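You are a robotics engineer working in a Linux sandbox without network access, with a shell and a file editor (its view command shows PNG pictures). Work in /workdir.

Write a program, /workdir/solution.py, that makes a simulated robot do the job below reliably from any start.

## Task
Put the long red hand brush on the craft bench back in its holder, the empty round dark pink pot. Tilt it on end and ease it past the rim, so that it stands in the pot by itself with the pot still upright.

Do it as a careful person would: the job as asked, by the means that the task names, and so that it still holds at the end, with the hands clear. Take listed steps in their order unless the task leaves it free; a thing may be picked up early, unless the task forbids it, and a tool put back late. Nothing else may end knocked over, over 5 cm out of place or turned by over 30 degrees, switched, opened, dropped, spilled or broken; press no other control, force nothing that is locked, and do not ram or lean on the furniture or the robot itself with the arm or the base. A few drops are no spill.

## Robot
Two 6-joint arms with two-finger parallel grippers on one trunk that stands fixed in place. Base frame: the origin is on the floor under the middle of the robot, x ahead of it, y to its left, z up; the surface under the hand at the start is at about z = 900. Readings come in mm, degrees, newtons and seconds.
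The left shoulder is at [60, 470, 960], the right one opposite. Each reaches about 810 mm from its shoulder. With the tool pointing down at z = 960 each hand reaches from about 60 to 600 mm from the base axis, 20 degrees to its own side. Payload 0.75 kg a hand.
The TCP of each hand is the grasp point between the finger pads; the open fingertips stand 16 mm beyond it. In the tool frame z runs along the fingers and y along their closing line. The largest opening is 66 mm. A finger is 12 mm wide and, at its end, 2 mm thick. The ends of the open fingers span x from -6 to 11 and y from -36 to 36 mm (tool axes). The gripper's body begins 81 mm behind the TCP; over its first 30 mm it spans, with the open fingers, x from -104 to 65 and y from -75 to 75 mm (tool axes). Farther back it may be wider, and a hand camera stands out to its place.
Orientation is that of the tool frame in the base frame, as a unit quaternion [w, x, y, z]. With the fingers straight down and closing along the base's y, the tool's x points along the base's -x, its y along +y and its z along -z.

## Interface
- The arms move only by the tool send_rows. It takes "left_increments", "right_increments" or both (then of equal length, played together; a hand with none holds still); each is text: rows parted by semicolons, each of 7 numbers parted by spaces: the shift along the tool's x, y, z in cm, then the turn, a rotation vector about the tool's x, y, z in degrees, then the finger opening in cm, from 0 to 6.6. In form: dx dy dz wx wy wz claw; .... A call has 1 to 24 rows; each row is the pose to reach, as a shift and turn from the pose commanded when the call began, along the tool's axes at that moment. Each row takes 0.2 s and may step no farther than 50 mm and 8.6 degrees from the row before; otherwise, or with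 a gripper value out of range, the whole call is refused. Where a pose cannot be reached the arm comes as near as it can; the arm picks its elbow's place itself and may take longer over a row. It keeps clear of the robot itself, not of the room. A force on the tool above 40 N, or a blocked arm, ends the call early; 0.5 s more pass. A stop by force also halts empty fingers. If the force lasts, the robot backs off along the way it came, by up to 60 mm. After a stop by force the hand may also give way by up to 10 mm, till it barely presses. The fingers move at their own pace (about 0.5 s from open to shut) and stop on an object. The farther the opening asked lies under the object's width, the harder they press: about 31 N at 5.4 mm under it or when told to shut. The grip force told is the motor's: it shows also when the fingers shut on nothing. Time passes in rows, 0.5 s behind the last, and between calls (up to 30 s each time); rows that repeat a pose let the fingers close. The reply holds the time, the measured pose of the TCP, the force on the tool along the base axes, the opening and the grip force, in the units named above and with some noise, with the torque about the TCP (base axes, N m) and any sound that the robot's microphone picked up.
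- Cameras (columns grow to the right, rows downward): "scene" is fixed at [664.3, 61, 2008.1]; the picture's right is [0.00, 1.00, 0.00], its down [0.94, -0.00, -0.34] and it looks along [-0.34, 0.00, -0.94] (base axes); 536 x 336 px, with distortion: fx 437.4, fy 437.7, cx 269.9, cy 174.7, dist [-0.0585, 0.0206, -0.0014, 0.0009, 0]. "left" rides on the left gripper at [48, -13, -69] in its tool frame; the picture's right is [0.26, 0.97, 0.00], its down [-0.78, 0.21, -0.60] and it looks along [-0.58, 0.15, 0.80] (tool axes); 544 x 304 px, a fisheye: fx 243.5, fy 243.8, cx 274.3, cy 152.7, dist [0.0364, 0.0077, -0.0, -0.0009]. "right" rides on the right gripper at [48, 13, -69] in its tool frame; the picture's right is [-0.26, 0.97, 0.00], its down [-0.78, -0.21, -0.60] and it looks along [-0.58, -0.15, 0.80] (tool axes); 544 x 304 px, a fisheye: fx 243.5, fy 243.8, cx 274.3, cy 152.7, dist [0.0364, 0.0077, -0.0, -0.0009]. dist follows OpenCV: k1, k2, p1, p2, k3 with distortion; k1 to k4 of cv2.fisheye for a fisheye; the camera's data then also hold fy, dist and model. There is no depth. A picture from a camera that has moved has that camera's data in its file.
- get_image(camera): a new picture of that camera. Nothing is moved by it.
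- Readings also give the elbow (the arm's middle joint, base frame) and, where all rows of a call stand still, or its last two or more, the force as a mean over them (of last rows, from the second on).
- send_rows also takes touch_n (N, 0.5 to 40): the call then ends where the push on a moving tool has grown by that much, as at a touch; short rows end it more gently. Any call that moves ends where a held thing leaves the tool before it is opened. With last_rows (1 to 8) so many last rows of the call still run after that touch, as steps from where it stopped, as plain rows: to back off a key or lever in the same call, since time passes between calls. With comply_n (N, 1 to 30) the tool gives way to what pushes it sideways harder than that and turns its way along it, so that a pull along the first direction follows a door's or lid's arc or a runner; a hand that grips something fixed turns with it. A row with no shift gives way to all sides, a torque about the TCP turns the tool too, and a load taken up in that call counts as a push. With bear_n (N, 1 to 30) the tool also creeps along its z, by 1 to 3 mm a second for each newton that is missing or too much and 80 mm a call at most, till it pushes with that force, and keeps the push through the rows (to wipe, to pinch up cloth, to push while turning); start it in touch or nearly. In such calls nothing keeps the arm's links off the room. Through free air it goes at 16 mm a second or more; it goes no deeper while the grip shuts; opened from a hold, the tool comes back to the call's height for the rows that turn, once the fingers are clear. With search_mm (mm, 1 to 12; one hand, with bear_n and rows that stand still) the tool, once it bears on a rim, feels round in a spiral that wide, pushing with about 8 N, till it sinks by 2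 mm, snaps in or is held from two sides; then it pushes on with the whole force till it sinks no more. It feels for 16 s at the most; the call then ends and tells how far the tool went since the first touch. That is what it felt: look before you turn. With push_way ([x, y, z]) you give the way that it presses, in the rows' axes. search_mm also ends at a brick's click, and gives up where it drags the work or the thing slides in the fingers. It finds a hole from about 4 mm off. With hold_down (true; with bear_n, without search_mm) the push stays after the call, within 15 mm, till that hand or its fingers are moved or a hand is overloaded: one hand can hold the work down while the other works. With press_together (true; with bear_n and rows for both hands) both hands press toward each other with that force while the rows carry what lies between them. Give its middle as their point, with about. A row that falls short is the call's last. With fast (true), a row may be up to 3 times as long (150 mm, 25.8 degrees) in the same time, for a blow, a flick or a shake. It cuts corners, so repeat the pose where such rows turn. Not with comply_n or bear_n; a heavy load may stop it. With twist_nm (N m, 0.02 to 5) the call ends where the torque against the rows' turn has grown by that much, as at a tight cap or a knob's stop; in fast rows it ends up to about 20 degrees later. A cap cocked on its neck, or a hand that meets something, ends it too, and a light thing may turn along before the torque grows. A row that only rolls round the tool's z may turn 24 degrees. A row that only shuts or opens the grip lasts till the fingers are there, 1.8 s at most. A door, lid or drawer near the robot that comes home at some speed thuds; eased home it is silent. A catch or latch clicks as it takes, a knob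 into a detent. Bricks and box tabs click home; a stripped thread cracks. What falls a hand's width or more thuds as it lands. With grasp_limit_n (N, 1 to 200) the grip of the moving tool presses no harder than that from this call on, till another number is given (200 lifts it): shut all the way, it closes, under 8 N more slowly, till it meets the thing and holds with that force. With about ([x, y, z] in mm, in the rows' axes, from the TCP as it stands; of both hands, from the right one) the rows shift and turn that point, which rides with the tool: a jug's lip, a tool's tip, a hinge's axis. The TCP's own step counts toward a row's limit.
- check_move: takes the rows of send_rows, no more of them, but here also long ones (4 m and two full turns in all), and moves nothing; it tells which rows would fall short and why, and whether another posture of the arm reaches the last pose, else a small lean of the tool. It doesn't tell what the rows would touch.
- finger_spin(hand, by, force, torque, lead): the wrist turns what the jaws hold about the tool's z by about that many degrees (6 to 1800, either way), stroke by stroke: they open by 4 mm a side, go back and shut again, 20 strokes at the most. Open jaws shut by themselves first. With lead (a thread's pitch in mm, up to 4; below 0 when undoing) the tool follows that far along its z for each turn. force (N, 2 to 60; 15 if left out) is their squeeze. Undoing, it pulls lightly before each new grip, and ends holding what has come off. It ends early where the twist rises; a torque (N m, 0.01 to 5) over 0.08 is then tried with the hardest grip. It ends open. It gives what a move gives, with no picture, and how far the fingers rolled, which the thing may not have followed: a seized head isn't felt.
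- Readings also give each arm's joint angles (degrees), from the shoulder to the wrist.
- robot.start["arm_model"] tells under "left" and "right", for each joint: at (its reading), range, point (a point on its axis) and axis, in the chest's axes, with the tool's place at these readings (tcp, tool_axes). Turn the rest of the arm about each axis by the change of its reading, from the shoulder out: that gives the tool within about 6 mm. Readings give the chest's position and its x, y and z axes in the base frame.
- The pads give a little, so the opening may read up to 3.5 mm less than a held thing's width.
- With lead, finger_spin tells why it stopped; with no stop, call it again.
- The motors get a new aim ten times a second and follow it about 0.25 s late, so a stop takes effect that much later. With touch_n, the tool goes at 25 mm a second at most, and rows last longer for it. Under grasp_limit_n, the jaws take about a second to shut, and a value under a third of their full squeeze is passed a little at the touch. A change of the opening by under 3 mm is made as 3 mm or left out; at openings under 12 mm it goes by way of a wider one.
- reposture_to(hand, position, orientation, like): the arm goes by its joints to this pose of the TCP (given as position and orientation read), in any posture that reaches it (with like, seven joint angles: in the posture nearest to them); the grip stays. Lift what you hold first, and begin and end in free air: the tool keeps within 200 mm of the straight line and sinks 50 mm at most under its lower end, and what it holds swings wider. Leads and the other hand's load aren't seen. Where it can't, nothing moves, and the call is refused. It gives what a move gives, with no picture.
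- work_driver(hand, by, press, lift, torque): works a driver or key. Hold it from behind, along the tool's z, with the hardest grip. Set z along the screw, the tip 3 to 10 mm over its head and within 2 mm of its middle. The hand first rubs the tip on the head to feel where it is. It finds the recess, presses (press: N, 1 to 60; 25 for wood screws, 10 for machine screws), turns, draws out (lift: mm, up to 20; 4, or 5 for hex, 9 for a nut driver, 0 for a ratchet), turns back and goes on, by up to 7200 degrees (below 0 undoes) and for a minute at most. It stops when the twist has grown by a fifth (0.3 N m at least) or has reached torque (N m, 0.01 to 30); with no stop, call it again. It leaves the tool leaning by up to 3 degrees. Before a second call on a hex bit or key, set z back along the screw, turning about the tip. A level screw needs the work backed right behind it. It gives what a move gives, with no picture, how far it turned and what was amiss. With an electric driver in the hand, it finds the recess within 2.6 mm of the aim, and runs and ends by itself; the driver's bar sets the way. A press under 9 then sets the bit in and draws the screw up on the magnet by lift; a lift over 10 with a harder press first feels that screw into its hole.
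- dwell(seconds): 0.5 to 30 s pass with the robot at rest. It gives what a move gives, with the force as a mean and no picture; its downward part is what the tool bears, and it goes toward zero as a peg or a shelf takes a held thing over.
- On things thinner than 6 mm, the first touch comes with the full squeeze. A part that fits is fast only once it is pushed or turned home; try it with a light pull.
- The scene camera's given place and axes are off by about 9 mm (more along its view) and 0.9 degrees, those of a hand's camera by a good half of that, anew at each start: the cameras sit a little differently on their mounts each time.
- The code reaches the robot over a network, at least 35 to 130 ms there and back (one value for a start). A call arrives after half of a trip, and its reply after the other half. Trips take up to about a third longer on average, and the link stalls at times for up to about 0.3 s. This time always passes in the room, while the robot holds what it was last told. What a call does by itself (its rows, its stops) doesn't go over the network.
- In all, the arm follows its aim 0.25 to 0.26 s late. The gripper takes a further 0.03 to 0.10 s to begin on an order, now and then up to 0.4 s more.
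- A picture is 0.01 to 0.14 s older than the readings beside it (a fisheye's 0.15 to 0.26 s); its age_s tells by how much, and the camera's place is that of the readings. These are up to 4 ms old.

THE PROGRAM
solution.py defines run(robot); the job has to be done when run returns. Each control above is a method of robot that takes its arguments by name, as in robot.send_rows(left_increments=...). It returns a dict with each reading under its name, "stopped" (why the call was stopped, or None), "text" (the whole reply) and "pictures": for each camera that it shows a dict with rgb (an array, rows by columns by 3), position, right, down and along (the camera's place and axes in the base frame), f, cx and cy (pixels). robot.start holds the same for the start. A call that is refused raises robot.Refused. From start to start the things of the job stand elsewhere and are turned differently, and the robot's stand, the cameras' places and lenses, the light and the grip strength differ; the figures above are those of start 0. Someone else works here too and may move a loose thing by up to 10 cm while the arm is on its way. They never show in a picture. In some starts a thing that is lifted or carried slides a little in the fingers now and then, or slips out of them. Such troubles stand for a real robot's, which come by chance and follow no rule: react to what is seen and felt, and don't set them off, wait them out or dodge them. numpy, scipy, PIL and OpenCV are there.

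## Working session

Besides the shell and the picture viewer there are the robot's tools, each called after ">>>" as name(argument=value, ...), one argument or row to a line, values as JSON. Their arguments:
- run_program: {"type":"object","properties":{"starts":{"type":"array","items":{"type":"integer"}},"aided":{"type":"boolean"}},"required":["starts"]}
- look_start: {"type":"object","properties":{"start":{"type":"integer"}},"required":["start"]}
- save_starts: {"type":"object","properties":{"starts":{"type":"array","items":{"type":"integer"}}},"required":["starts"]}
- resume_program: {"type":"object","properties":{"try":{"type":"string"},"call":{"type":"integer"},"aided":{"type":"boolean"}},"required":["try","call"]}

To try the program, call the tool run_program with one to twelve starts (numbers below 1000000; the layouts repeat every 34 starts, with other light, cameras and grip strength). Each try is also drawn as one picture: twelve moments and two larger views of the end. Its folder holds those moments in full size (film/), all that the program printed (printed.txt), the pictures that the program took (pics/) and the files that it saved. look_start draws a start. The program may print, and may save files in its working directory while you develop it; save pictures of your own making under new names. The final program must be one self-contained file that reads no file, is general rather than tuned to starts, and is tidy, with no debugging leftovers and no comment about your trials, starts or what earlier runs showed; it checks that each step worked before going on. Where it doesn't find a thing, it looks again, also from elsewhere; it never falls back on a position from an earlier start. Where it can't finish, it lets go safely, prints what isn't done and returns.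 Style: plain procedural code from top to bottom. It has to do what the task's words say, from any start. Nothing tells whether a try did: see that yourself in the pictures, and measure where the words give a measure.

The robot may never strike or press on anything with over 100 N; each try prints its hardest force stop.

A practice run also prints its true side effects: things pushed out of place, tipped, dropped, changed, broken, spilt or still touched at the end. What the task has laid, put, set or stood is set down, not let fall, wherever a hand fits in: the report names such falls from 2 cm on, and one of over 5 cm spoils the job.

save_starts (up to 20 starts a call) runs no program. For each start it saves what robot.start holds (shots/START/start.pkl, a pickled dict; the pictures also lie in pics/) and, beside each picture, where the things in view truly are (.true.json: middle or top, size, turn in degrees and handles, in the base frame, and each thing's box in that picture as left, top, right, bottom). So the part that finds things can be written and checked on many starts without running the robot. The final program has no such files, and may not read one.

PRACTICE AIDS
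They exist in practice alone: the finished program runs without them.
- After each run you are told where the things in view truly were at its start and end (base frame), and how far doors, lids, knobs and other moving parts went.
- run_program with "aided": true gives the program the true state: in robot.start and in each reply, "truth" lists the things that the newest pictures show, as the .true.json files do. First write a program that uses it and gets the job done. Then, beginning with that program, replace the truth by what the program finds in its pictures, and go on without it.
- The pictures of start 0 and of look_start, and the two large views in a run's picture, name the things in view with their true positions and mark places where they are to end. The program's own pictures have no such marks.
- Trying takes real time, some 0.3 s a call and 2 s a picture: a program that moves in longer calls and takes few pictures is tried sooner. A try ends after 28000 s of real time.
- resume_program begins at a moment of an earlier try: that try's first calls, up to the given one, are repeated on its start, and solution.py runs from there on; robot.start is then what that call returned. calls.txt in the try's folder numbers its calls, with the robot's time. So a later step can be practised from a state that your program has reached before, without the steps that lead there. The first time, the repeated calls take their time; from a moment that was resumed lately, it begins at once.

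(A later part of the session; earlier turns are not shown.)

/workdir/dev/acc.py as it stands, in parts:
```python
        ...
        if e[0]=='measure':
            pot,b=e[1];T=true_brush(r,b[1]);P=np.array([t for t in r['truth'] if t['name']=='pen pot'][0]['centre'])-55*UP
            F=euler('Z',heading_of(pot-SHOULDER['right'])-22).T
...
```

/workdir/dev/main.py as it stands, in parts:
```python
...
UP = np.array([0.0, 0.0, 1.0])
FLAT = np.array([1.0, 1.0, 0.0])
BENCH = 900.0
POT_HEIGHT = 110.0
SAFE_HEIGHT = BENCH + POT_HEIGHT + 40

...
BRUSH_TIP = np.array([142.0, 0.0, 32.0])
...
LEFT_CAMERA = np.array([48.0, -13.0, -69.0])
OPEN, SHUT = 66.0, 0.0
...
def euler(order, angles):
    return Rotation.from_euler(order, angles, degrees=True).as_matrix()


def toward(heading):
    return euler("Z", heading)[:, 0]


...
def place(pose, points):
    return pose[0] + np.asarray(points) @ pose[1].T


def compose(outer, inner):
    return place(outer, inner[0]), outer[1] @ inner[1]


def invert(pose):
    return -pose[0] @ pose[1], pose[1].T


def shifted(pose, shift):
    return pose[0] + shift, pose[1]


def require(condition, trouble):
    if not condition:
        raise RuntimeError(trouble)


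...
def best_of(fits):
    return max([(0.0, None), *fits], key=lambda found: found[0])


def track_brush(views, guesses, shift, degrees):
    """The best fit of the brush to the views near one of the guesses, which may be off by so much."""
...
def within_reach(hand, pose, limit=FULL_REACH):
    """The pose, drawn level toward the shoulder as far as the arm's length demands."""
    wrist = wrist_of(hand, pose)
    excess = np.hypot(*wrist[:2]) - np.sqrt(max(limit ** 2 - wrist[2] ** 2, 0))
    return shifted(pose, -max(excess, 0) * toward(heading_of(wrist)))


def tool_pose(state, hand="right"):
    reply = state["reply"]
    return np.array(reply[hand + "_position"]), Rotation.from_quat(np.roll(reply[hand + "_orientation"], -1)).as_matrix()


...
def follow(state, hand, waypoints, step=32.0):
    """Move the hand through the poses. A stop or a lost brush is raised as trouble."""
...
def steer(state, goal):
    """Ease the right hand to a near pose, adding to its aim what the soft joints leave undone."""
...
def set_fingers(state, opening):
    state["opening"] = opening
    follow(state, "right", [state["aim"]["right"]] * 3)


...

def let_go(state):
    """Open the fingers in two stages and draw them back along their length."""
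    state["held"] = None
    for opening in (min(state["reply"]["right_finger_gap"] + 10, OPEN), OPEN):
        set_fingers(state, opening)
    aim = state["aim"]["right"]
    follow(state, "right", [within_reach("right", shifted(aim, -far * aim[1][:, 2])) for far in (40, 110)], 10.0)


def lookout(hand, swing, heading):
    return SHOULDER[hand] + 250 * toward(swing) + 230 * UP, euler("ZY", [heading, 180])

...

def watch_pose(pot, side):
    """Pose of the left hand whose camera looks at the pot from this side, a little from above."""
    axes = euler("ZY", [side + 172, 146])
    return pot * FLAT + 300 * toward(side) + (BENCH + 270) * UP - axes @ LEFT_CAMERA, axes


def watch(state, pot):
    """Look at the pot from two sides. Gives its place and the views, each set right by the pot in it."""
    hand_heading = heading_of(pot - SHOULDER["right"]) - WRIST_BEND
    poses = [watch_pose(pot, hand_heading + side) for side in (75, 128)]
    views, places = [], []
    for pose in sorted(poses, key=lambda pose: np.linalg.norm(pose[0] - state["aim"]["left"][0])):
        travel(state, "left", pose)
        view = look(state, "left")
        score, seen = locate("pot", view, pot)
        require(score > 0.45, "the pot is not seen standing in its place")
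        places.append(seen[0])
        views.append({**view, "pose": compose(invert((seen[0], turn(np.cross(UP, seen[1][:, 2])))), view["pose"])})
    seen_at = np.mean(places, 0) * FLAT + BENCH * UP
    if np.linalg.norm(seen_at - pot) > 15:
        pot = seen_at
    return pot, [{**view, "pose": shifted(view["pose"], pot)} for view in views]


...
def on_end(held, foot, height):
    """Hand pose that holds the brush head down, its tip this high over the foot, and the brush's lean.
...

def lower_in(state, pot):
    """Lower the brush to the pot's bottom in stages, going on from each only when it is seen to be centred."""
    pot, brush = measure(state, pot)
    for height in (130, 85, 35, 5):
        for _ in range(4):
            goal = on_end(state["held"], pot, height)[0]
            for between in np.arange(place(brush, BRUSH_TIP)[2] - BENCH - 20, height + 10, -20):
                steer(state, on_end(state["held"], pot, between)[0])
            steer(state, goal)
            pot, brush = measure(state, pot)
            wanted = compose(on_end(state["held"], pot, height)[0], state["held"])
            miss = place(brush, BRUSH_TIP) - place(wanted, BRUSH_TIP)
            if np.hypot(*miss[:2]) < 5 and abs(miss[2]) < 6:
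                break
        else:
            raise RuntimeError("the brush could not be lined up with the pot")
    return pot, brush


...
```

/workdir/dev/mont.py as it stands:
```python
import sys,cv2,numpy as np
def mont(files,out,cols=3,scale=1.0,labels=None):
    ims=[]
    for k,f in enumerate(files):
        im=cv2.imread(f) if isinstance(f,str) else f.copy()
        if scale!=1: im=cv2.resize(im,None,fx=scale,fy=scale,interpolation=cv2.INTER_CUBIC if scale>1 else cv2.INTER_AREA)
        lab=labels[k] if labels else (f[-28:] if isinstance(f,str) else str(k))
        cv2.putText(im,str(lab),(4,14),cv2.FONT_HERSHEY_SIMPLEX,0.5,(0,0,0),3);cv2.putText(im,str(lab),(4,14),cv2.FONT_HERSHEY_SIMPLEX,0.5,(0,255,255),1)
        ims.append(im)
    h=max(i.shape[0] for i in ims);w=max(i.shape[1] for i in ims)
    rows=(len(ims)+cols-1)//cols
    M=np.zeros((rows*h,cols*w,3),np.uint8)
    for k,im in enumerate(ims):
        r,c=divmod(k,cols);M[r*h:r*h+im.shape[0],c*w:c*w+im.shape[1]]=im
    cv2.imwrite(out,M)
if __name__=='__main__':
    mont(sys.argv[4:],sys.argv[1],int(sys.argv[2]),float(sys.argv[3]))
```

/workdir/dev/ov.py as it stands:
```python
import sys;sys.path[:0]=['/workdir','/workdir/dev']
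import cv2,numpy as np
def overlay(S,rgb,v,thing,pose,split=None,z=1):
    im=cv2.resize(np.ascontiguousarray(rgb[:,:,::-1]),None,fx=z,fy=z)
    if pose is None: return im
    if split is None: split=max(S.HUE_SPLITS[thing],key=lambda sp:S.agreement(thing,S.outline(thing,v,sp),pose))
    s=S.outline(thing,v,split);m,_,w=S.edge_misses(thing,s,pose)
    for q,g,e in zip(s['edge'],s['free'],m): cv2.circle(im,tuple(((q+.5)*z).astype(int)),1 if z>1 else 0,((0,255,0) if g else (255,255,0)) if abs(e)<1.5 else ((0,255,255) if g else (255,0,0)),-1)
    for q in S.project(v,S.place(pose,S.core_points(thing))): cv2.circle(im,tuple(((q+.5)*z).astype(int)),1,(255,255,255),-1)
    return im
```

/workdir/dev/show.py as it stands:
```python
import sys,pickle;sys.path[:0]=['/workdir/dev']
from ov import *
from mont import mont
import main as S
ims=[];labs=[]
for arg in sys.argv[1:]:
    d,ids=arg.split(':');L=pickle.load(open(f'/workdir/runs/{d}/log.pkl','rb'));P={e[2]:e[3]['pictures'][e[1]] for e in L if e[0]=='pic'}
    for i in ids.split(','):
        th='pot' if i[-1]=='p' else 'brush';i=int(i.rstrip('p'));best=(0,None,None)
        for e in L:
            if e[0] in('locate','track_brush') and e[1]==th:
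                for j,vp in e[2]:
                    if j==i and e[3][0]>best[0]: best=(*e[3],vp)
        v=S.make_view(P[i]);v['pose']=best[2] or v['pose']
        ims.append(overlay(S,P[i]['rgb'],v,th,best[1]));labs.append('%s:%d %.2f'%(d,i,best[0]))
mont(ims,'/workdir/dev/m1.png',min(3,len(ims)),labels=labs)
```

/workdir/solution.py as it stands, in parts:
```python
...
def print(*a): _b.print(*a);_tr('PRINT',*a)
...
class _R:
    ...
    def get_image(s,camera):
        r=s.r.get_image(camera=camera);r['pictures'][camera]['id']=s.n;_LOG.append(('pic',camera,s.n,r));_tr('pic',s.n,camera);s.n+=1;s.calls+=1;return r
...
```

```bash
cd /workdir; for d in runs/008_*; do echo $d; grep -B3 '< let_go' $d/trace.txt | tail -3 | head -2; done; grep -A2 'm96\|m97' runs/008_start23/trace.txt; grep pic runs/008_start33/trace.txt | sed -n 20,26p; python dev/show.py 008_start33:22,23,24,22p,23p 008_start23:8,9,12,13
```

```text
runs/008_start0
 116.8   m82 r [434.1, 30.5, 1034.1] [63, 28, 94, -127, 43, -44] F4 65.5 
 119.9   m83 r [342.1, -22.8, 1025.2] [72, 15, 116, -123, 53, -42] F17 65.5 
runs/008_start2
 163.9   m114 r [437.4, 85.6, 1056.3] [64, 32, 74, -89, 29, -87] F4 65.5 
 166.7   m115 r [350.0, 30.0, 1067.5] [72, 15, 97, -94, 37, -77] F18 65.5 
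runs/008_start23
 274.7   m177 r [414.6, 83.4, 1099.2] [68, 28, 75, -95, 36, -89] F4 65.5 
 277.6   m178 r [322.5, 31.5, 1102.0] [77, 14, 97, -98, 46, -82] F18 65.5 
runs/008_start33
 173.2   m109 r [437.7, 92.3, 1042.3] [65, 36, 79, -127, 40, -49] F6 65.8 
 176.3   m110 r [349.5, 33.9, 1019.8] [72, 24, 105, -128, 52, -42] F18 65.8 
runs/008_start4
 127.0   m85 r [432.5, 36.2, 1068.0] [63, 26, 92, -128, 41, -46] F2 65.4 
 129.7   m86 r [340.4, -17.3, 1045.0] [72, 14, 114, -124, 52, -43] F15 65.4 
runs/008_start7
 121.5   m87 r [376.1, 129.4, 1047.7] [71, 36, 77, -118, 37, -53] F5 65.6 
 124.3   m88 r [291.7, 66.0, 1027.8] [80, 23, 102, -119, 48, -46] F18 65.6 
 149.8   m96 r [494.9, -355.7, 956.6] [15, 19, 83, 0, 77, -55] F9 22.2 
 150.9   m97 r [495.7, -354.7, 961.6] [15, 19, 83, 0, 76, -56] F1 0.0 stopped in row 1 (right hand): the held thing left the tool; the commanded pose is now the measured one
 150.9 TEXT time: 150.9 | left_position: [309.1, 469.7, 1190.0] | left_orientation: [0.001, 0.001, 1.0, -0.001] | left_wrist_force: [-1.7, -0.2, -0.9] | left_ft_torque: [-0.05, -0.09, -0.04] | left_finger_gap: 66.0 | left_grip_force: 0.1 | left_joint angles: [0.1, -15.7, 0.0, 81.1, 0.1, 114.5, -0.1] | left_elbow: [36.0, 470.0, 1265.1] | right_position: [495.7, -354.7, 961.6] | right_orientation: [0.01, -0.576, 0.818, -0.004] | rig
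 150.9 PRINT Trouble: the brush slipped out of the fingers
 108.7 pic 15 left
 114.0 pic 16 left
 121.1 pic 17 left
 126.5 pic 18 left
 136.1 pic 19 left
 141.4 pic 20 left
 149.4 pic 21 left
```

View /workdir/dev/m1.png

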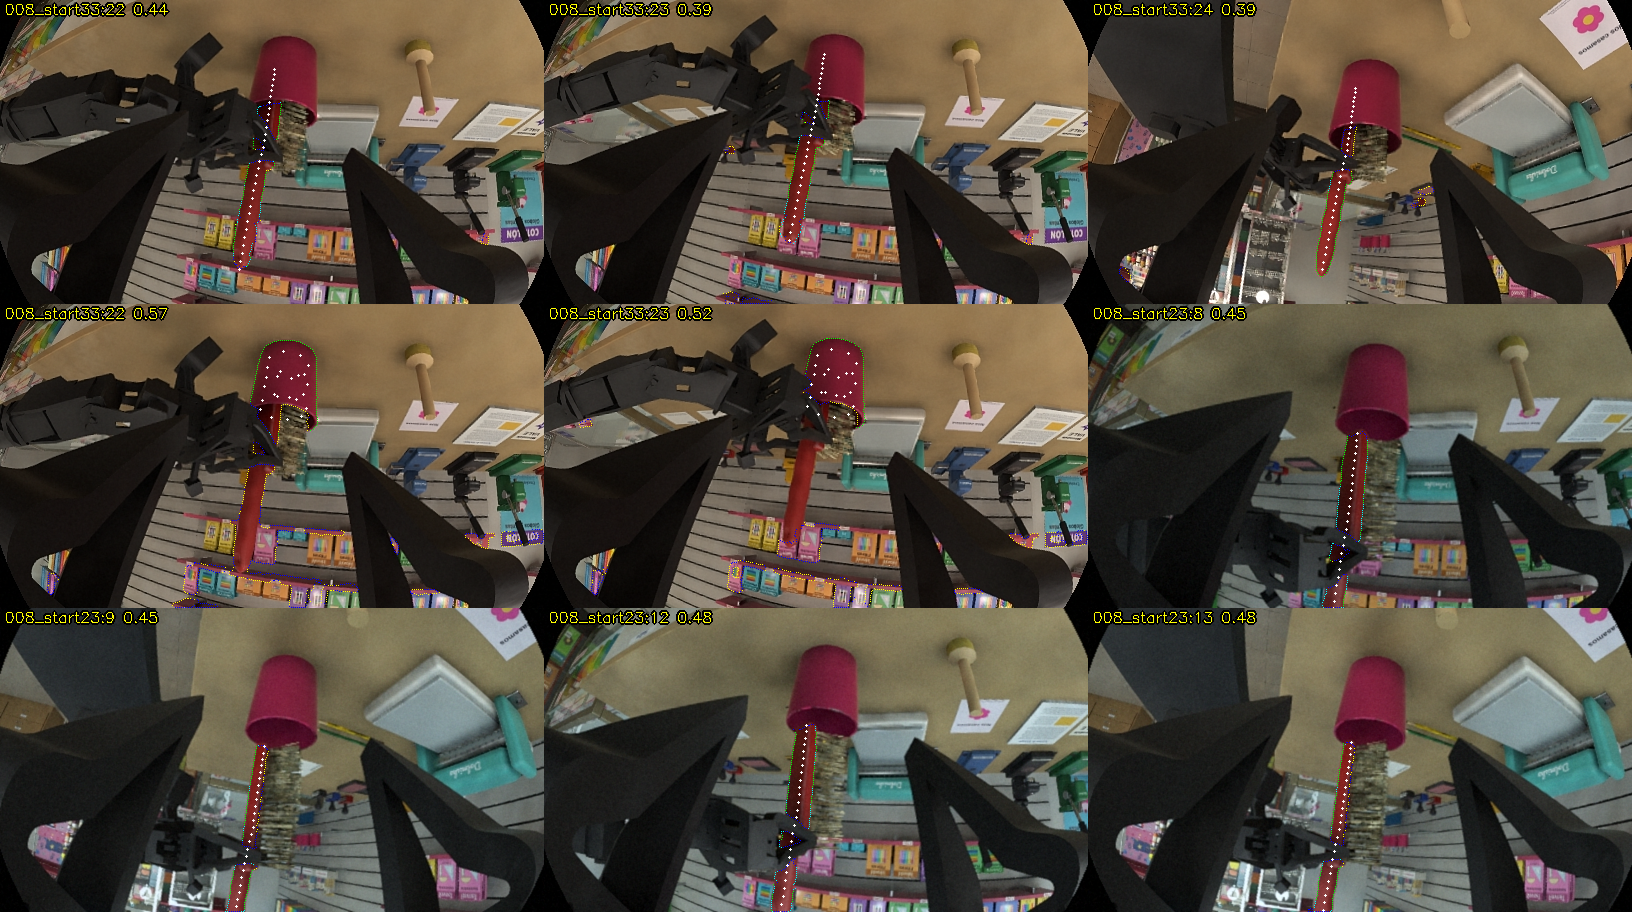

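```bash
cd /workdir; sed -n 107,111p runs/008_start33/calls.txt | cut -c1-150; cat dev/main.py > solution.py; cat >> solution.py <<'EOF'
def run(robot):
    state = {"robot": robot, "reply": robot.start, "opening": OPEN, "held": None, "rest": None}
    for k in range(9):
        r=robot.send_rows(right_increments="0 0 -0.6 0 0 0 6.6; 0 0 -1.2 0 0 0 6.6")
        robot.get_image(camera="left")
        print(r['right_position'],[(t['centre'],t['tilt']) for t in r['truth'] if t['name'] in('hand brush','pen pot')])
EOF
```

```text
107 167.5 s get_image
108 171.8 s send_rows
109 173.2 s send_rows
110 176.3 s send_rows
111 177.1 s send_rows
```

>>> resume_program(
  try="008_start33",
  call=109,
  aided=true,
)

```text
start 33: the program ran to its end; ended at 183 s after 18 calls; force stops 0; side effects: pen pot tipped; pen pot was pushed out of place; hand brush is still touched; picture: runs/009_start33/film.png
truly, at the start (base frame, mm): hand brush middle [534.0, -118.0, 939.0], turned -178.0 degrees; pen pot middle [450.0, 100.0, 955.0], turned -180.0 degrees; paint dauber middle [430.0, 300.0, 955.0], turned 180.0 degrees; wedding card middle [635.0, 380.0, 900.0], turned -89.0 degrees; box of staples middle [455.0, -710.0, 831.0], turned -89.0 degrees; parcel label middle [650.0, -430.0, 900.0], turned -90.0 degrees
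truly, at the end (base frame, mm): hand brush middle [359.0, 24.0, 1032.0], turned 45.0 degrees; pen pot middle [410.0, 73.0, 971.0], turned -175.0 degrees; paint dauber middle [430.0, 300.0, 955.0], turned 180.0 degrees; blunt yellow pencil middle [643.0, 12.0, 903.0], turned -90.0 degrees; blunt green pencil middle [643.0, -18.0, 903.0], turned -90.0 degrees; wedding card middle [635.0, 380.0, 900.0], turned -89.0 degrees; embossing mill bed middle [710.0, 180.0, 935.0], slid to 0.0 (shut 0.0, open 220.0); invoice card middle [650.0, -260.0, 900.0], turned -90.0 degrees
truly, parts that move: embossing mill crank turns from 0 (shut) to 720 (open) degrees: 0 at the start, 0 to 0 on the way, 0 at the end; embossing mill bed slides from 0 (shut) to 220 (open) mm: 0 at the start, 0 to 0 on the way, 0 at the end; stamp drawer slides from 0 (shut) to 396 (open) mm: 0 at the start, 0 to 0 on the way, 0 at the end
[430.5, 88.2, 1026.0] [([444.0, 92.0, 1046.0], 90), ([449.0, 100.0, 955.0], 0)]
[420.3, 81.5, 1024.4] [([441.0, 94.0, 1046.0], 90), ([445.0, 102.0, 955.0], 0)]
[411.0, 75.6, 1024.2] [([435.0, 97.0, 1046.0], 90), ([438.0, 105.0, 955.0], 0)]
[400.6, 68.1, 1024.2] [([426.0, 98.0, 1047.0], 91), ([430.0, 108.0, 956.0], 2)]
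[391.5, 61.4, 1023.9] [([408.0, 79.0, 1050.0], 101), ([425.0, 104.0, 960.0], 7)]
[381.3, 55.5, 1021.5] [([393.0, 68.0, 1049.0], 108), ([420.0, 100.0, 964.0], 14)]
[371.2, 49.6, 1021.7] [([368.0, 37.0, 1040.0], 125), ([415.0, 82.0, 971.0], 30)]
[360.2, 41.4, 1019.5] [([364.0, 28.0, 1035.0], 127), ([413.0, 76.0, 971.0], 35)]
[352.0, 34.7, 1019.7] [([359.0, 24.0, 1033.0], 129), ([410.0, 73.0, 971.0], 37)]
```

```bash
cd /workdir; python - <<'EOF'
import sys,glob,cv2;sys.path.insert(0,'dev')
from mont import mont
f=sorted(glob.glob('runs/009_start33/pics/*left.png'))[-9:]
mont([cv2.convertScaleAbs(cv2.imread(x)[20:220,150:400],alpha=1.8) for x in f[:8]],'dev/m1.png',4,1.8)
EOF
```

```text
(no output)
```

View /workdir/dev/m1.png

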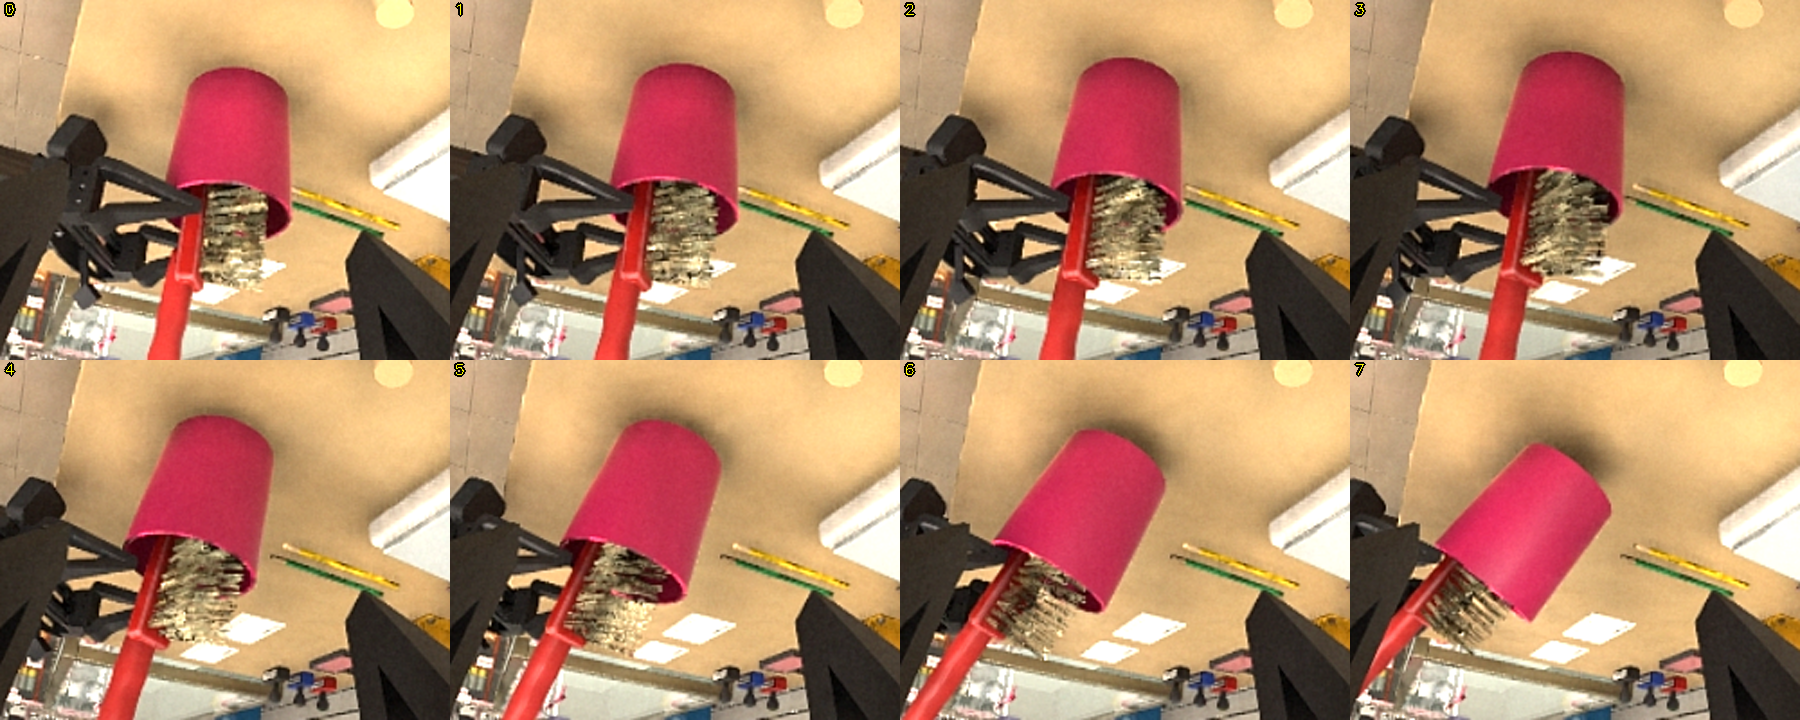

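```bash
cd /workdir; grep -A4 '> stands' runs/008_start33/trace.txt; cat > dev/ed.py <<'EOF'
s=open('/workdir/dev/main.py').read()
def rep(a,b):
    global s
    assert s.count(a)==1,(s.count(a),a)
    s=s.replace(a,b)
def func(name,text):
    global s
    a=s.index('def '+name+'(');b=s.find('\n\n\n',a)
    s=s[:a]+text.strip('\n')+(s[b:] if b>0 else '\n')
def save():
    open('/workdir/dev/main.py','w').write(s);open('/workdir/solution.py','w').write(s+open('/workdir/dev/dbg.py').read());compile(s,'x','exec')
EOF
python - <<'EOF'
import sys;sys.path.insert(0,'dev')
from ed import *
rep('POT_HEIGHT + 40','POT_HEIGHT + 50')
func('let_go','''
def let_go(state):
    """Open the fingers in two stages, lift them clear of what lies under them, and draw them back."""
    state["held"] = None
    for opening in (min(state["reply"]["right_finger_gap"] + 10, OPEN), OPEN):
        set_fingers(state, opening)
    aim = state["aim"]["right"]
    back = -aim[1][:, 2] * FLAT
    shifts = (30 * UP, 60 * UP + 5 * back, 75 * UP + 50 * back, 90 * UP + 140 * back)
    follow(state, "right", [within_reach("right", shifted(aim, shift)) for shift in shifts], step=10.0)
''')
func('watch_pose','''
def watch_pose(pot, side):
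    """Pose of the left hand whose camera takes in the pot, and the brush above it, from this side."""
    axes = euler("ZY", [side + 174, 131])
    return pot + 365 * toward(side) + 240 * UP - axes @ LEFT_CAMERA, axes
''')
rep('(75, 128)','(80, 132)')
func('measure','''
def measure(state, pot, held, shift, degrees):
    """Measure the held brush against the pot. Gives the pot's place and the brush's pose in the hand as read."""
    pot, views = watch(state, pot)
    at = tool_pose(state)
    expected = compose(at, held)
    score, brush = track_brush(views, [expected], shift, degrees)
    if score < 0.45:
        guesses = [shifted(expected, np.array(shift)) for shift in itertools.product((-20, 20), repeat=3)]
        score, brush = best_of([(score, brush), track_brush(views, guesses, 20, 10)])
    require(score > 0.25, "the brush is not seen over the pot")
    return pot, compose(invert(at), brush)
''')
func('lower_in','''
def lower_in(state, pot):
    """Lower the brush to the pot's bottom in stages, going on from each only when it is seen to be centred."""
    pot, held = measure(state, pot, state["held"], 20, 7)
    for height in (135, 85, 30, 5):
        for _ in range(4):
            now = place(compose(tool_pose(state), held), BRUSH_TIP)[2] - BENCH
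            for between in (*np.arange(now - 20, height + 10, -20), height):
                steer(state, on_end(held, pot, between)[0])
            pot, held = measure(state, pot, held, 6, 2.5)
            brush = compose(tool_pose(state), held)
            miss = place(brush, BRUSH_TIP) - place(compose(on_end(held, pot, height)[0], held), BRUSH_TIP)
            if np.hypot(*miss[:2]) < (4 if height > POT_HEIGHT else 8) and miss[2] < (12 if height > 5 else 6):
                break
        else:
            raise RuntimeError("the brush could not be lined up with the pot")
    return pot, brush
''')
rep('require(score > 0.45, "the pot','require(score > 0.35, "the pot')
save()
EOF
sed -i "s/pot,b=e\[1\];T=/pot,b=e[1];b=compose(tool_pose({'reply':r}),b);T=/" dev/acc.py
```

```text
 176.3 > stands_in_pot
 177.1   m111 l [366.7, 294.5, 1139.4] [13, -12, 94, 30, 83, -66] F8 66.1 
 177.1 pic 25 left
 177.1 < locate pot 0.27 [425, 10, 907][0, -1, -1]
 177.1 PRINT Trouble: the pot is not seen standing in its place
```

>>> run_program(
  starts=[33,23,3,5,8,9,10,11,13,15,16,26],
  aided=true,
)

```text
start 33: the program ran to its end; ended at 278 s after 190 calls; force stops 0; side effects: hand brush is still touched; picture: runs/010_start33/film.png
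truly, at the start (base frame, mm): hand brush middle [534.0, -118.0, 939.0], turned -178.0 degrees; pen pot middle [450.0, 100.0, 955.0], turned -180.0 degrees; paint dauber middle [430.0, 300.0, 955.0], turned 180.0 degrees; wedding card middle [635.0, 380.0, 900.0], turned -89.0 degrees; box of staples middle [455.0, -710.0, 831.0], turned -89.0 degrees; parcel label middle [650.0, -430.0, 900.0], turned -90.0 degrees
truly, at the end (base frame, mm): hand brush middle [454.0, 105.0, 1189.0], turned 60.0 degrees; pen pot middle [450.0, 100.0, 955.0], turned -180.0 degrees; paint dauber middle [430.0, 300.0, 955.0], turned 180.0 degrees; wedding card middle [635.0, 380.0, 900.0], turned -89.0 degrees; blunt yellow pencil middle [643.0, 12.0, 903.0], turned -90.0 degrees; blunt green pencil middle [643.0, -18.0, 903.0], turned -90.0 degrees; embossing mill bed middle [710.0, 180.0, 935.0], slid to 0.0 (shut 0.0, open 220.0); lecture notes middle [660.0, 575.0, 903.0], turned -90.0 degrees
truly, parts that move: embossing mill crank turns from 0 (shut) to 720 (open) degrees: 0 at the start, 0 to 0 on the way, 0 at the end; embossing mill bed slides from 0 (shut) to 220 (open) mm: 0 at the start, 0 to 0 on the way, 0 at the end; stamp drawer slides from 0 (shut) to 396 (open) mm: 0 at the start, 0 to 0 on the way, 0 at the end; shavings tray slides from 0 (shut) to 70 (open) mm: 0 at the start, 0 to 0 on the way, 0 at the end; sharpener crank turns from 0 (shut) to 360 (open) degrees: 0 at the start, 0 to 0 on the way, 0 at the end
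Trouble: the pot is not seen standing in its place
Trouble: the brush slipped out of the fingers
Trouble: the brush slipped out of the fingers
Trouble: the brush slipped out of the fingers
Trouble: the pot is not seen standing in its place
Not done: the brush does not stand in the pot.

start 23: the program ran to its end; ended at 84 s after 62 calls; force stops 0; side effects: none; picture: runs/010_start23/film.png
truly, at the start (base frame, mm): hand brush middle [494.0, -166.0, 939.0], turned 83.0 degrees; pen pot middle [450.0, 50.0, 955.0], turned 180.0 degrees; paint dauber middle [430.0, 250.0, 955.0], turned 180.0 degrees
truly, at the end (base frame, mm): hand brush middle [494.0, -166.0, 939.0], turned 83.0 degrees; pen pot middle [450.0, 50.0, 955.0], turned 180.0 degrees; blunt green pencil middle [642.0, -68.0, 903.0], turned -90.0 degrees; blunt yellow pencil middle [642.0, -38.0, 903.0], turned -90.0 degrees; invoice card middle [650.0, -310.0, 900.0], turned -90.0 degrees; stamp drawer middle [531.0, -350.0, 696.0], slid to 0.0 (shut 0.0, open 396.0); paint dauber middle [430.0, 250.0, 955.0], turned 180.0 degrees; parcel label middle [650.0, -480.0, 900.0], turned -90.0 degrees; embossing mill bed middle [710.0, 130.0, 935.0], slid to 0.0 (shut 0.0, open 220.0); shavings tray middle [871.0, -140.0, 923.0], slid to 0.0 (shut 0.0, open 70.0); sharpener crank middle [915.0, -207.0, 968.0], turned to 0.0 degrees (shut 0.0, open 360.0)
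truly, parts that move: stamp drawer slides from 0 (shut) to 396 (open) mm: 0 at the start, 0 to 0 on the way, 0 at the end; shavings tray slides from 0 (shut) to 70 (open) mm: 0 at the start, 0 to 0 on the way, 0 at the end; embossing mill crank turns from 0 (shut) to 720 (open) degrees: 0 at the start, 0 to 0 on the way, 0 at the end; embossing mill bed slides from 0 (shut) to 220 (open) mm: 0 at the start, 0 to 0 on the way, 0 at the end; sharpener crank turns from 0 (shut) to 360 (open) degrees: 0 at the start, 0 to 0 on the way, 0 at the end
Trouble: the brush is not under the hand
Trouble: the brush is not under the hand
Trouble: the brush is not under the hand
Trouble: the brush is not under the hand
Trouble: the brush is not under the hand
Not done: the brush does not stand in the pot.

start 3: the program ran to its end; ended at 223 s after 142 calls; force stops 0; side effects: none; picture: runs/010_start3/film.png
truly, at the start (base frame, mm): hand brush middle [447.0, -234.0, 939.0], turned 30.0 degrees; pen pot middle [450.0, 100.0, 955.0], turned 180.0 degrees; paint dauber middle [430.0, 300.0, 955.0], turned 180.0 degrees
truly, at the end (base frame, mm): hand brush middle [443.0, 96.0, 1046.0], turned -146.0 degrees; pen pot middle [450.0, 100.0, 955.0], turned 180.0 degrees; paint dauber middle [430.0, 300.0, 955.0], turned 180.0 degrees; blunt yellow pencil middle [643.0, 12.0, 903.0], turned -90.0 degrees; blunt green pencil middle [642.0, -18.0, 903.0], turned -90.0 degrees; wedding card middle [635.0, 380.0, 900.0], turned -89.0 degrees
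truly, parts that move: stamp drawer slides from 0 (shut) to 396 (open) mm: 0 at the start, 0 to 0 on the way, 0 at the end; embossing mill bed slides from 0 (shut) to 220 (open) mm: 0 at the start, 0 to 0 on the way, 0 at the end; shavings tray slides from 0 (shut) to 70 (open) mm: 0 at the start, 0 to 0 on the way, 0 at the end; embossing mill crank turns from 0 (shut) to 720 (open) degrees: 0 at the start, 0 to 0 on the way, 0 at the end
Trouble: the pot is not seen standing in its place
Done: the brush stands in the pot.

start 5: the program ran to its end; ended at 132 s after 81 calls; force stops 0; side effects: none; picture: runs/010_start5/film.png
truly, at the start (base frame, mm): hand brush middle [417.0, -217.0, 939.0], turned -83.0 degrees; pen pot middle [500.0, 50.0, 955.0], turned -180.0 degrees; paint dauber middle [480.0, 250.0, 955.0], turned 180.0 degrees
truly, at the end (base frame, mm): hand brush middle [495.0, 49.0, 1046.0], turned -155.0 degrees; pen pot middle [500.0, 50.0, 955.0], turned -180.0 degrees; paint dauber middle [480.0, 250.0, 955.0], turned 180.0 degrees; blunt yellow pencil middle [693.0, -38.0, 903.0], turned -90.0 degrees; blunt green pencil middle [693.0, -68.0, 903.0], turned -90.0 degrees
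truly, parts that move: stamp drawer slides from 0 (shut) to 396 (open) mm: 0 at the start, 0 to 0 on the way, 0 at the end; embossing mill bed slides from 0 (shut) to 220 (open) mm: 0 at the start, 0 to 0 on the way, 0 at the end; embossing mill crank turns from 0 (shut) to 720 (open) degrees: 0 at the start, 0 to 0 on the way, 0 at the end
Done: the brush stands in the pot.

start 8: the program ran to its end; ended at 101 s after 61 calls; force stops 0; side effects: none; picture: runs/010_start8/film.png
truly, at the start (base frame, mm): hand brush middle [511.0, -216.0, 939.0], turned 94.0 degrees; pen pot middle [450.0, 50.0, 955.0], turned 180.0 degrees; paint dauber middle [430.0, 250.0, 955.0], turned 180.0 degrees
truly, at the end (base frame, mm): hand brush middle [511.0, -216.0, 939.0], turned 94.0 degrees; pen pot middle [450.0, 50.0, 955.0], turned 180.0 degrees; invoice card middle [650.0, -310.0, 900.0], turned -90.0 degrees; blunt green pencil middle [642.0, -68.0, 903.0], turned -90.0 degrees; blunt yellow pencil middle [642.0, -38.0, 903.0], turned -90.0 degrees; parcel label middle [650.0, -480.0, 900.0], turned -90.0 degrees; stamp drawer middle [531.0, -350.0, 696.0], slid to 0.0 (shut 0.0, open 396.0); paint dauber middle [430.0, 250.0, 955.0], turned 180.0 degrees; shavings tray middle [871.0, -140.0, 923.0], slid to 0.0 (shut 0.0, open 70.0); sharpener crank middle [915.0, -207.0, 968.0], turned to 0.0 degrees (shut 0.0, open 360.0); embossing mill crank middle [857.0, -4.0, 995.0], turned to 0.0 degrees (shut 0.0, open 720.0); embossing mill bed middle [710.0, 130.0, 935.0], slid to 0.0 (shut 0.0, open 220.0); ink pad middle [910.0, -340.0, 908.0], turned -90.0 degrees
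truly, parts that move: stamp drawer slides from 0 (shut) to 396 (open) mm: 0 at the start, 0 to 0 on the way, 0 at the end; shavings tray slides from 0 (shut) to 70 (open) mm: 0 at the start, 0 to 0 on the way, 0 at the end; embossing mill crank turns from 0 (shut) to 720 (open) degrees: 0 at the start, 0 to 0 on the way, 0 at the end; sharpener crank turns from 0 (shut) to 360 (open) degrees: 0 at the start, 0 to 0 on the way, 0 at the end; embossing mill bed slides from 0 (shut) to 220 (open) mm: 0 at the start, 0 to 0 on the way, 0 at the end
Trouble: the brush is not under the hand
Trouble: the brush is not under the hand
Trouble: the brush is not under the hand
Trouble: the brush is not under the hand
Trouble: the brush is not under the hand
Not done: the brush does not stand in the pot.

start 9: the program ran to its end; ended at 136 s after 88 calls; force stops 0; side effects: none; picture: runs/010_start9/film.png
truly, at the start (base frame, mm): hand brush middle [491.0, -336.0, 939.0], turned 76.0 degrees; pen pot middle [450.0, 50.0, 955.0], turned 180.0 degrees; paint dauber middle [430.0, 250.0, 955.0], turned 180.0 degrees
truly, at the end (base frame, mm): hand brush middle [444.0, 46.0, 1046.0], turned -149.0 degrees; pen pot middle [450.0, 49.0, 955.0], turned -180.0 degrees; paint dauber middle [430.0, 250.0, 955.0], turned 180.0 degrees; blunt yellow pencil middle [642.0, -38.0, 903.0], turned -90.0 degrees; blunt green pencil middle [642.0, -68.0, 903.0], turned -90.0 degrees
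truly, parts that move: stamp drawer slides from 0 (shut) to 396 (open) mm: 0 at the start, 0 to 0 on the way, 0 at the end; sharpener crank turns from 0 (shut) to 360 (open) degrees: 0 at the start, 0 to 0 on the way, 0 at the end; shavings tray slides from 0 (shut) to 70 (open) mm: 0 at the start, 0 to 0 on the way, 0 at the end; embossing mill bed slides from 0 (shut) to 220 (open) mm: 0 at the start, 0 to 0 on the way, 0 at the end; embossing mill crank turns from 0 (shut) to 720 (open) degrees: 0 at the start, 0 to 0 on the way, 0 at the end
Done: the brush stands in the pot.

start 10: the program ran to its end; ended at 140 s after 91 calls; force stops 0; side effects: none; picture: runs/010_start10/film.png
truly, at the start (base frame, mm): hand brush middle [409.0, -134.0, 939.0], turned 39.0 degrees; pen pot middle [450.0, 100.0, 955.0], turned 180.0 degrees; paint dauber middle [430.0, 300.0, 955.0], turned 180.0 degrees
truly, at the end (base frame, mm): hand brush middle [443.0, 94.0, 1046.0], turned -143.0 degrees; pen pot middle [450.0, 99.0, 955.0], turned -180.0 degrees; paint dauber middle [430.0, 300.0, 955.0], turned 180.0 degrees; blunt yellow pencil middle [643.0, 12.0, 903.0], turned -90.0 degrees; blunt green pencil middle [642.0, -18.0, 903.0], turned -90.0 degrees; wedding card middle [635.0, 380.0, 900.0], turned -89.0 degrees
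truly, parts that move: stamp drawer slides from 0 (shut) to 396 (open) mm: 0 at the start, 0 to 0 on the way, 0 at the end; embossing mill bed slides from 0 (shut) to 220 (open) mm: 0 at the start, 0 to 0 on the way, 0 at the end; embossing mill crank turns from 0 (shut) to 720 (open) degrees: 0 at the start, 0 to 0 on the way, 0 at the end
Done: the brush stands in the pot.

start 11: the program ran to its end; ended at 374 s after 226 calls; force stops 0; side effects: hand brush is still touched; picture: runs/010_start11/film.png
truly, at the start (base frame, mm): hand brush middle [465.0, -249.0, 939.0], turned -7.0 degrees; pen pot middle [450.0, 100.0, 955.0], turned 180.0 degrees; paint dauber middle [430.0, 300.0, 955.0], turned 180.0 degrees
truly, at the end (base frame, mm): hand brush middle [443.0, 109.0, 1193.0], turned -69.0 degrees; pen pot middle [450.0, 100.0, 955.0], turned 180.0 degrees; paint dauber middle [430.0, 300.0, 955.0], turned 180.0 degrees; blunt yellow pencil middle [643.0, 12.0, 903.0], turned -90.0 degrees; blunt green pencil middle [642.0, -18.0, 903.0], turned -90.0 degrees; embossing mill bed middle [710.0, 180.0, 935.0], slid to 0.0 (shut 0.0, open 220.0)
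truly, parts that move: stamp drawer slides from 0 (shut) to 396 (open) mm: 0 at the start, 0 to 0 on the way, 0 at the end; shavings tray slides from 0 (shut) to 70 (open) mm: 0 at the start, 0 to 0 on the way, 0 at the end; embossing mill bed slides from 0 (shut) to 220 (open) mm: 0 at the start, 0 to 0 on the way, 0 at the end; sharpener crank turns from 0 (shut) to 360 (open) degrees: 0 at the start, 0 to 0 on the way, 0 at the end; embossing mill crank turns from 0 (shut) to 720 (open) degrees: 0 at the start, 0 to 0 on the way, 0 at the end
Trouble: the pot is not seen standing in its place
Trouble: the pot is not seen standing in its place
Trouble: the pot is not seen standing in its place
Trouble: the pot is not seen standing in its place
Trouble: the pot is not seen standing in its place
Not done: the brush does not stand in the pot.

start 13: the program ran to its end; ended at 155 s after 94 calls; force stops 0; side effects: none; picture: runs/010_start13/film.png
truly, at the start (base frame, mm): hand brush middle [520.0, -252.0, 939.0], turned 97.0 degrees; pen pot middle [450.0, 100.0, 955.0], turned -180.0 degrees; paint dauber middle [430.0, 300.0, 955.0], turned 180.0 degrees; wedding card middle [635.0, 380.0, 900.0], turned -89.0 degrees; box of staples middle [455.0, -710.0, 831.0], turned -89.0 degrees; parcel label middle [650.0, -430.0, 900.0], turned -90.0 degrees
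truly, at the end (base frame, mm): hand brush middle [445.0, 96.0, 1046.0], turned -159.0 degrees; pen pot middle [450.0, 102.0, 955.0], turned 179.0 degrees; paint dauber middle [430.0, 300.0, 955.0], turned 180.0 degrees; blunt yellow pencil middle [643.0, 12.0, 903.0], turned -90.0 degrees; blunt green pencil middle [643.0, -18.0, 903.0], turned -90.0 degrees; embossing mill bed middle [710.0, 180.0, 935.0], slid to 0.0 (shut 0.0, open 220.0); wedding card middle [635.0, 380.0, 900.0], turned -89.0 degrees
truly, parts that move: stamp drawer slides from 0 (shut) to 396 (open) mm: 0 at the start, 0 to 0 on the way, 0 at the end; shavings tray slides from 0 (shut) to 70 (open) mm: 0 at the start, 0 to 0 on the way, 0 at the end; sharpener crank turns from 0 (shut) to 360 (open) degrees: 0 at the start, 0 to 0 on the way, 0 at the end; embossing mill bed slides from 0 (shut) to 220 (open) mm: 0 at the start, 0 to 0 on the way, 0 at the end; embossing mill crank turns from 0 (shut) to 720 (open) degrees: 0 at the start, 0 to 0 on the way, 0 at the end
Done: the brush stands in the pot.

start 15: the program ran to its end; ended at 134 s after 78 calls; force stops 0; side effects: none; picture: runs/010_start15/film.png
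truly, at the start (base frame, mm): hand brush middle [365.0, -247.0, 939.0], turned -3.0 degrees; pen pot middle [400.0, 150.0, 955.0], turned 180.0 degrees; paint dauber middle [380.0, 350.0, 955.0], turned 180.0 degrees; wedding card middle [585.0, 430.0, 900.0], turned -89.0 degrees; invoice card middle [600.0, -210.0, 900.0], turned -90.0 degrees
truly, at the end (base frame, mm): hand brush middle [394.0, 145.0, 1046.0], turned -141.0 degrees; pen pot middle [400.0, 150.0, 955.0], turned -180.0 degrees; paint dauber middle [380.0, 350.0, 955.0], turned 180.0 degrees; blunt yellow pencil middle [593.0, 62.0, 903.0], turned -90.0 degrees; blunt green pencil middle [593.0, 32.0, 903.0], turned -90.0 degrees; wedding card middle [585.0, 430.0, 900.0], turned -89.0 degrees; lecture notes middle [610.0, 625.0, 903.0], turned -90.0 degrees
truly, parts that move: stamp drawer slides from 0 (shut) to 396 (open) mm: 0 at the start, 0 to 0 on the way, 0 at the end; embossing mill bed slides from 0 (shut) to 220 (open) mm: 0 at the start, 0 to 0 on the way, 0 at the end; embossing mill crank turns from 0 (shut) to 720 (open) degrees: 0 at the start, 0 to 0 on the way, 0 at the end
Done: the brush stands in the pot.

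start 16: the program ran to its end; ended at 195 s after 133 calls; force stops 0; side effects: none; picture: runs/010_start16/film.png
truly, at the start (base frame, mm): hand brush middle [448.0, -219.0, 939.0], turned -154.0 degrees; pen pot middle [450.0, 100.0, 955.0], turned -180.0 degrees; paint dauber middle [430.0, 300.0, 955.0], turned 180.0 degrees
truly, at the end (base frame, mm): hand brush middle [480.0, -261.0, 918.0], turned -171.0 degrees; pen pot middle [450.0, 100.0, 955.0], turned -180.0 degrees; invoice card middle [650.0, -260.0, 900.0], turned -90.0 degrees; parcel label middle [650.0, -430.0, 900.0], turned -90.0 degrees; blunt green pencil middle [643.0, -18.0, 903.0], turned -90.0 degrees; stamp drawer middle [531.0, -300.0, 696.0], slid to 0.0 (shut 0.0, open 396.0); blunt yellow pencil middle [643.0, 12.0, 903.0], turned -90.0 degrees; paint dauber middle [430.0, 300.0, 955.0], turned 180.0 degrees; fragile stamp middle [820.0, -440.0, 938.0], turned -90.0 degrees; ink pad middle [910.0, -290.0, 908.0], turned -90.0 degrees; shavings tray middle [871.0, -90.0, 923.0], slid to 0.0 (shut 0.0, open 70.0); sharpener crank middle [915.0, -157.0, 968.0], turned to 0.0 degrees (shut 0.0, open 360.0); copy stamp middle [885.0, -440.0, 938.0], turned -90.0 degrees; embossing mill crank middle [857.0, 46.0, 995.0], turned to 0.0 degrees (shut 0.0, open 720.0); wedding card middle [635.0, 380.0, 900.0], turned -89.0 degrees
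truly, parts that move: stamp drawer slides from 0 (shut) to 396 (open) mm: 0 at the start, 0 to 0 on the way, 0 at the end; shavings tray slides from 0 (shut) to 70 (open) mm: 0 at the start, 0 to 0 on the way, 0 at the end; embossing mill bed slides from 0 (shut) to 220 (open) mm: 0 at the start, 0 to 0 on the way, 0 at the end; sharpener crank turns from 0 (shut) to 360 (open) degrees: 0 at the start, 0 to 0 on the way, 0 at the end; embossing mill crank turns from 0 (shut) to 720 (open) degrees: 0 at the start, 0 to 0 on the way, 0 at the end
Trouble: the pot is not seen standing in its place
Trouble: the brush slipped out of the fingers
Trouble: the pot is not seen standing in its place
Trouble: the brush slipped out of the fingers
Trouble: the left arm was stopped: stopped in row 1 (right hand): the held thing left the tool; the commanded pose is now the measured one
Not done: the brush does not stand in the pot.

start 26: the program ran to its end; ended at 182 s after 120 calls; force stops 0; side effects: none; picture: runs/010_start26/film.png
truly, at the start (base frame, mm): hand brush middle [421.0, -75.0, 939.0], turned 114.0 degrees; pen pot middle [450.0, 150.0, 955.0], turned -180.0 degrees; paint dauber middle [430.0, 350.0, 955.0], turned 180.0 degrees; box of staples middle [455.0, -660.0, 831.0], turned -89.0 degrees; box of staples middle [455.0, -660.0, 789.0], turned -91.0 degrees; parcel label middle [650.0, -380.0, 900.0], turned -90.0 degrees
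truly, at the end (base frame, mm): hand brush middle [443.0, 147.0, 1046.0], turned -141.0 degrees; pen pot middle [450.0, 150.0, 955.0], turned -180.0 degrees; paint dauber middle [430.0, 350.0, 955.0], turned 180.0 degrees; blunt yellow pencil middle [643.0, 62.0, 903.0], turned -90.0 degrees; blunt green pencil middle [643.0, 32.0, 903.0], turned -90.0 degrees; wedding card middle [635.0, 430.0, 900.0], turned -89.0 degrees
truly, parts that move: stamp drawer slides from 0 (shut) to 396 (open) mm: 0 at the start, 0 to 0 on the way, 0 at the end; embossing mill bed slides from 0 (shut) to 220 (open) mm: 0 at the start, 0 to 0 on the way, 0 at the end; shavings tray slides from 0 (shut) to 70 (open) mm: 0 at the start, 0 to 0 on the way, 0 at the end; embossing mill crank turns from 0 (shut) to 720 (open) degrees: 0 at the start, 0 to 0 on the way, 0 at the end
Done: the brush stands in the pot.
```

```bash
cd /workdir; for s in 33 3 11 16 23 8; do echo == $s; grep -m1 -B4 'Trouble' runs/010_start$s/trace.txt | cut -c1-110 | head -4; done; python dev/hand.py 010_start33 010_start16 | grep -B1 -A1 -E 'gap (0\.|[23][0-9]\.[0-9] F 0)' | cut -c1-130; A=""; for s in 33 3 11 16; do A="$A 010_start$s:$(grep -m1 -B3 Trouble runs/010_start$s/trace.txt | awk '/pic/{print $3}')p"; done;  for s in 23 8; do A="$A 010_start$s:$(grep -m1 -B4 Trouble runs/010_start$s/trace.txt | awk '/pic/{print $3}')"; done; python dev/show.py $A
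```

```text
== 33
  86.8 > measure
  90.6   m67 l [359.3, 355.7, 1126.0] [-6, -19, 109, 48, 83, -83] F15 66.1 
  90.6 pic 11 left
  90.6 < locate pot 0.00 None
== 3
  46.1   m30 l [190.4, 277.3, 1082.3] [76, -35, 121, -24, 81, 39] F9 66.1 
  48.3   m31 l [176.9, 181.0, 1129.3] [96, -22, 112, -48, 80, 80] F11 66.1 
  48.3 pic 7 left
  48.3 < locate pot 0.00 None
== 11
  52.4   m35 l [190.5, 272.1, 1082.6] [76, -35, 121, -24, 80, 39] F11 65.9 
  54.6   m36 l [179.1, 178.7, 1126.5] [95, -22, 112, -48, 79, 79] F13 65.9 
  54.6 pic 7 left
  54.6 < locate pot 0.00 None
== 16
  44.9 > measure
  48.8   m31 l [371.1, 347.8, 1130.0] [-5, -16, 107, 48, 82, -83] F11 66.1 
  48.8 pic 6 left
  48.8 < locate pot 0.00 None
== 23
   9.9   m7 r [502.1, -173.4, 1003.1] [34, 39, 42, 0, 99, -53] F4 66.0 
   9.9 pic 3 right
   9.9 < locate brush 0.38 [500, -170, 894][88, 5, -1]
   9.9 < track_brush  0.38 [499, -171, 894][88, 5, -1]
== 8
  10.1   m7 r [518.6, -217.6, 1004.4] [29, 36, 46, 0, 97, -65] F8 65.9 
  10.1 pic 3 right
  10.1 < locate brush 0.31 [508, -120, 904][-84, 8, 1]
  10.1 < track_brush  0.39 [516, -221, 894][93, 4, 0]
   67  98.4 pick_up      gap 21.7 F 31.4 inhand [-38.8  19.7   6.9] piv -15.6 B [476.0, -297.0, 918.0] 89 P [450. 100. 955.]
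   72 104.8 turn_on_end  gap 0.0 F 21.6 inhand [-32.5   6.8  81.4] piv -16.5 B [483.0, -283.0, 918.0] 90 P [450. 100. 955.]
   74 107.2 turn_on_end  gap 66.1 F 0.0 inhand   B [483.0, -283.0, 918.0] 90 P [450. 100. 955.]
--
  109 165.3 set_down     gap 21.7 F 31.7 inhand [-37.7  19.1  10.1] piv -12.7 B [480.0, -261.0, 919.0] 88 P [450. 100. 955.]
  110 166.5 let_go       gap 31.5 F 0.0 inhand [-37.1  18.7   9.5] piv -14.1 B [480.0, -260.0, 918.0] 90 P [450. 100. 955.]
  111 167.9 let_go       gap 65.7 F 0.0 inhand   B [480.0, -260.0, 918.0] 90 P [450. 100. 955.]
--
  132 193.8 pick_up      gap 8.0 F 0.1 inhand [-39.8  19.   30.4] piv -14.5 B [480.0, -261.0, 918.0] 90 P [450. 100. 955.]
  133 194.7 pick_up      gap 0.0 F 21.7 inhand [-40.1  18.5  30.9] piv -14.6 B [480.0, -261.0, 918.0] 90 P [450. 100. 955.]
/workdir/runs/010_start33
--
  100 143.3 pick_up      gap 21.8 F 21.9 inhand [-33.3  15.4   8.8] piv -15.7 B [458.0, -296.0, 918.0] 88 P [450. 100. 955.]
  103 146.6 pick_up      gap 23.0 F 0.2 inhand [-32.3  14.2  27.5] piv -11.3 B [461.0, -295.0, 923.0] 84 P [450. 100. 955.]
  104 147.7 pick_up      gap 0.0 F 17.4 inhand [-30.7   5.9  37. ] piv -15.7 B [467.0, -288.0, 918.0] 90 P [450. 100. 955.]
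  106 150.5 pick_up      gap 65.5 F 0.1 inhand   B [467.0, -288.0, 918.0] 90 P [450. 100. 955.]
  127 181.1 pick_up      gap 21.8 F 22.6 inhand [-43.6  16.1   8.8] piv -15.2 B [467.0, -288.0, 918.0] 89 P [450. 100. 955.]
  131 186.9 turn_on_end  gap 0.0 F 17.4 inhand [-20.2  -5.5 121.1] piv -15.9 B [501.0, -282.0, 918.0] 90 P [450. 100. 955.]
  133 189.4 turn_on_end  gap 65.8 F 0.2 inhand   B [501.0, -282.0, 918.0] 90 P [450. 100. 955.]
--
  154 220.9 pick_up      gap 21.6 F 22.3 inhand [-40.7  15.4  12.5] piv -11.9 B [499.0, -280.0, 926.0] 89 P [450. 100. 955.]
  158 225.7 turn_on_end  gap 0.0 F 17.3 inhand [-32.2  -5.7  96.9] piv -16.2 B [521.0, -264.0, 918.0] 90 P [450. 100. 955.]
  160 228.0 turn_on_end  gap 66.1 F 0.0 inhand   B [521.0, -264.0, 918.0] 90 P [450. 100. 955.]
```

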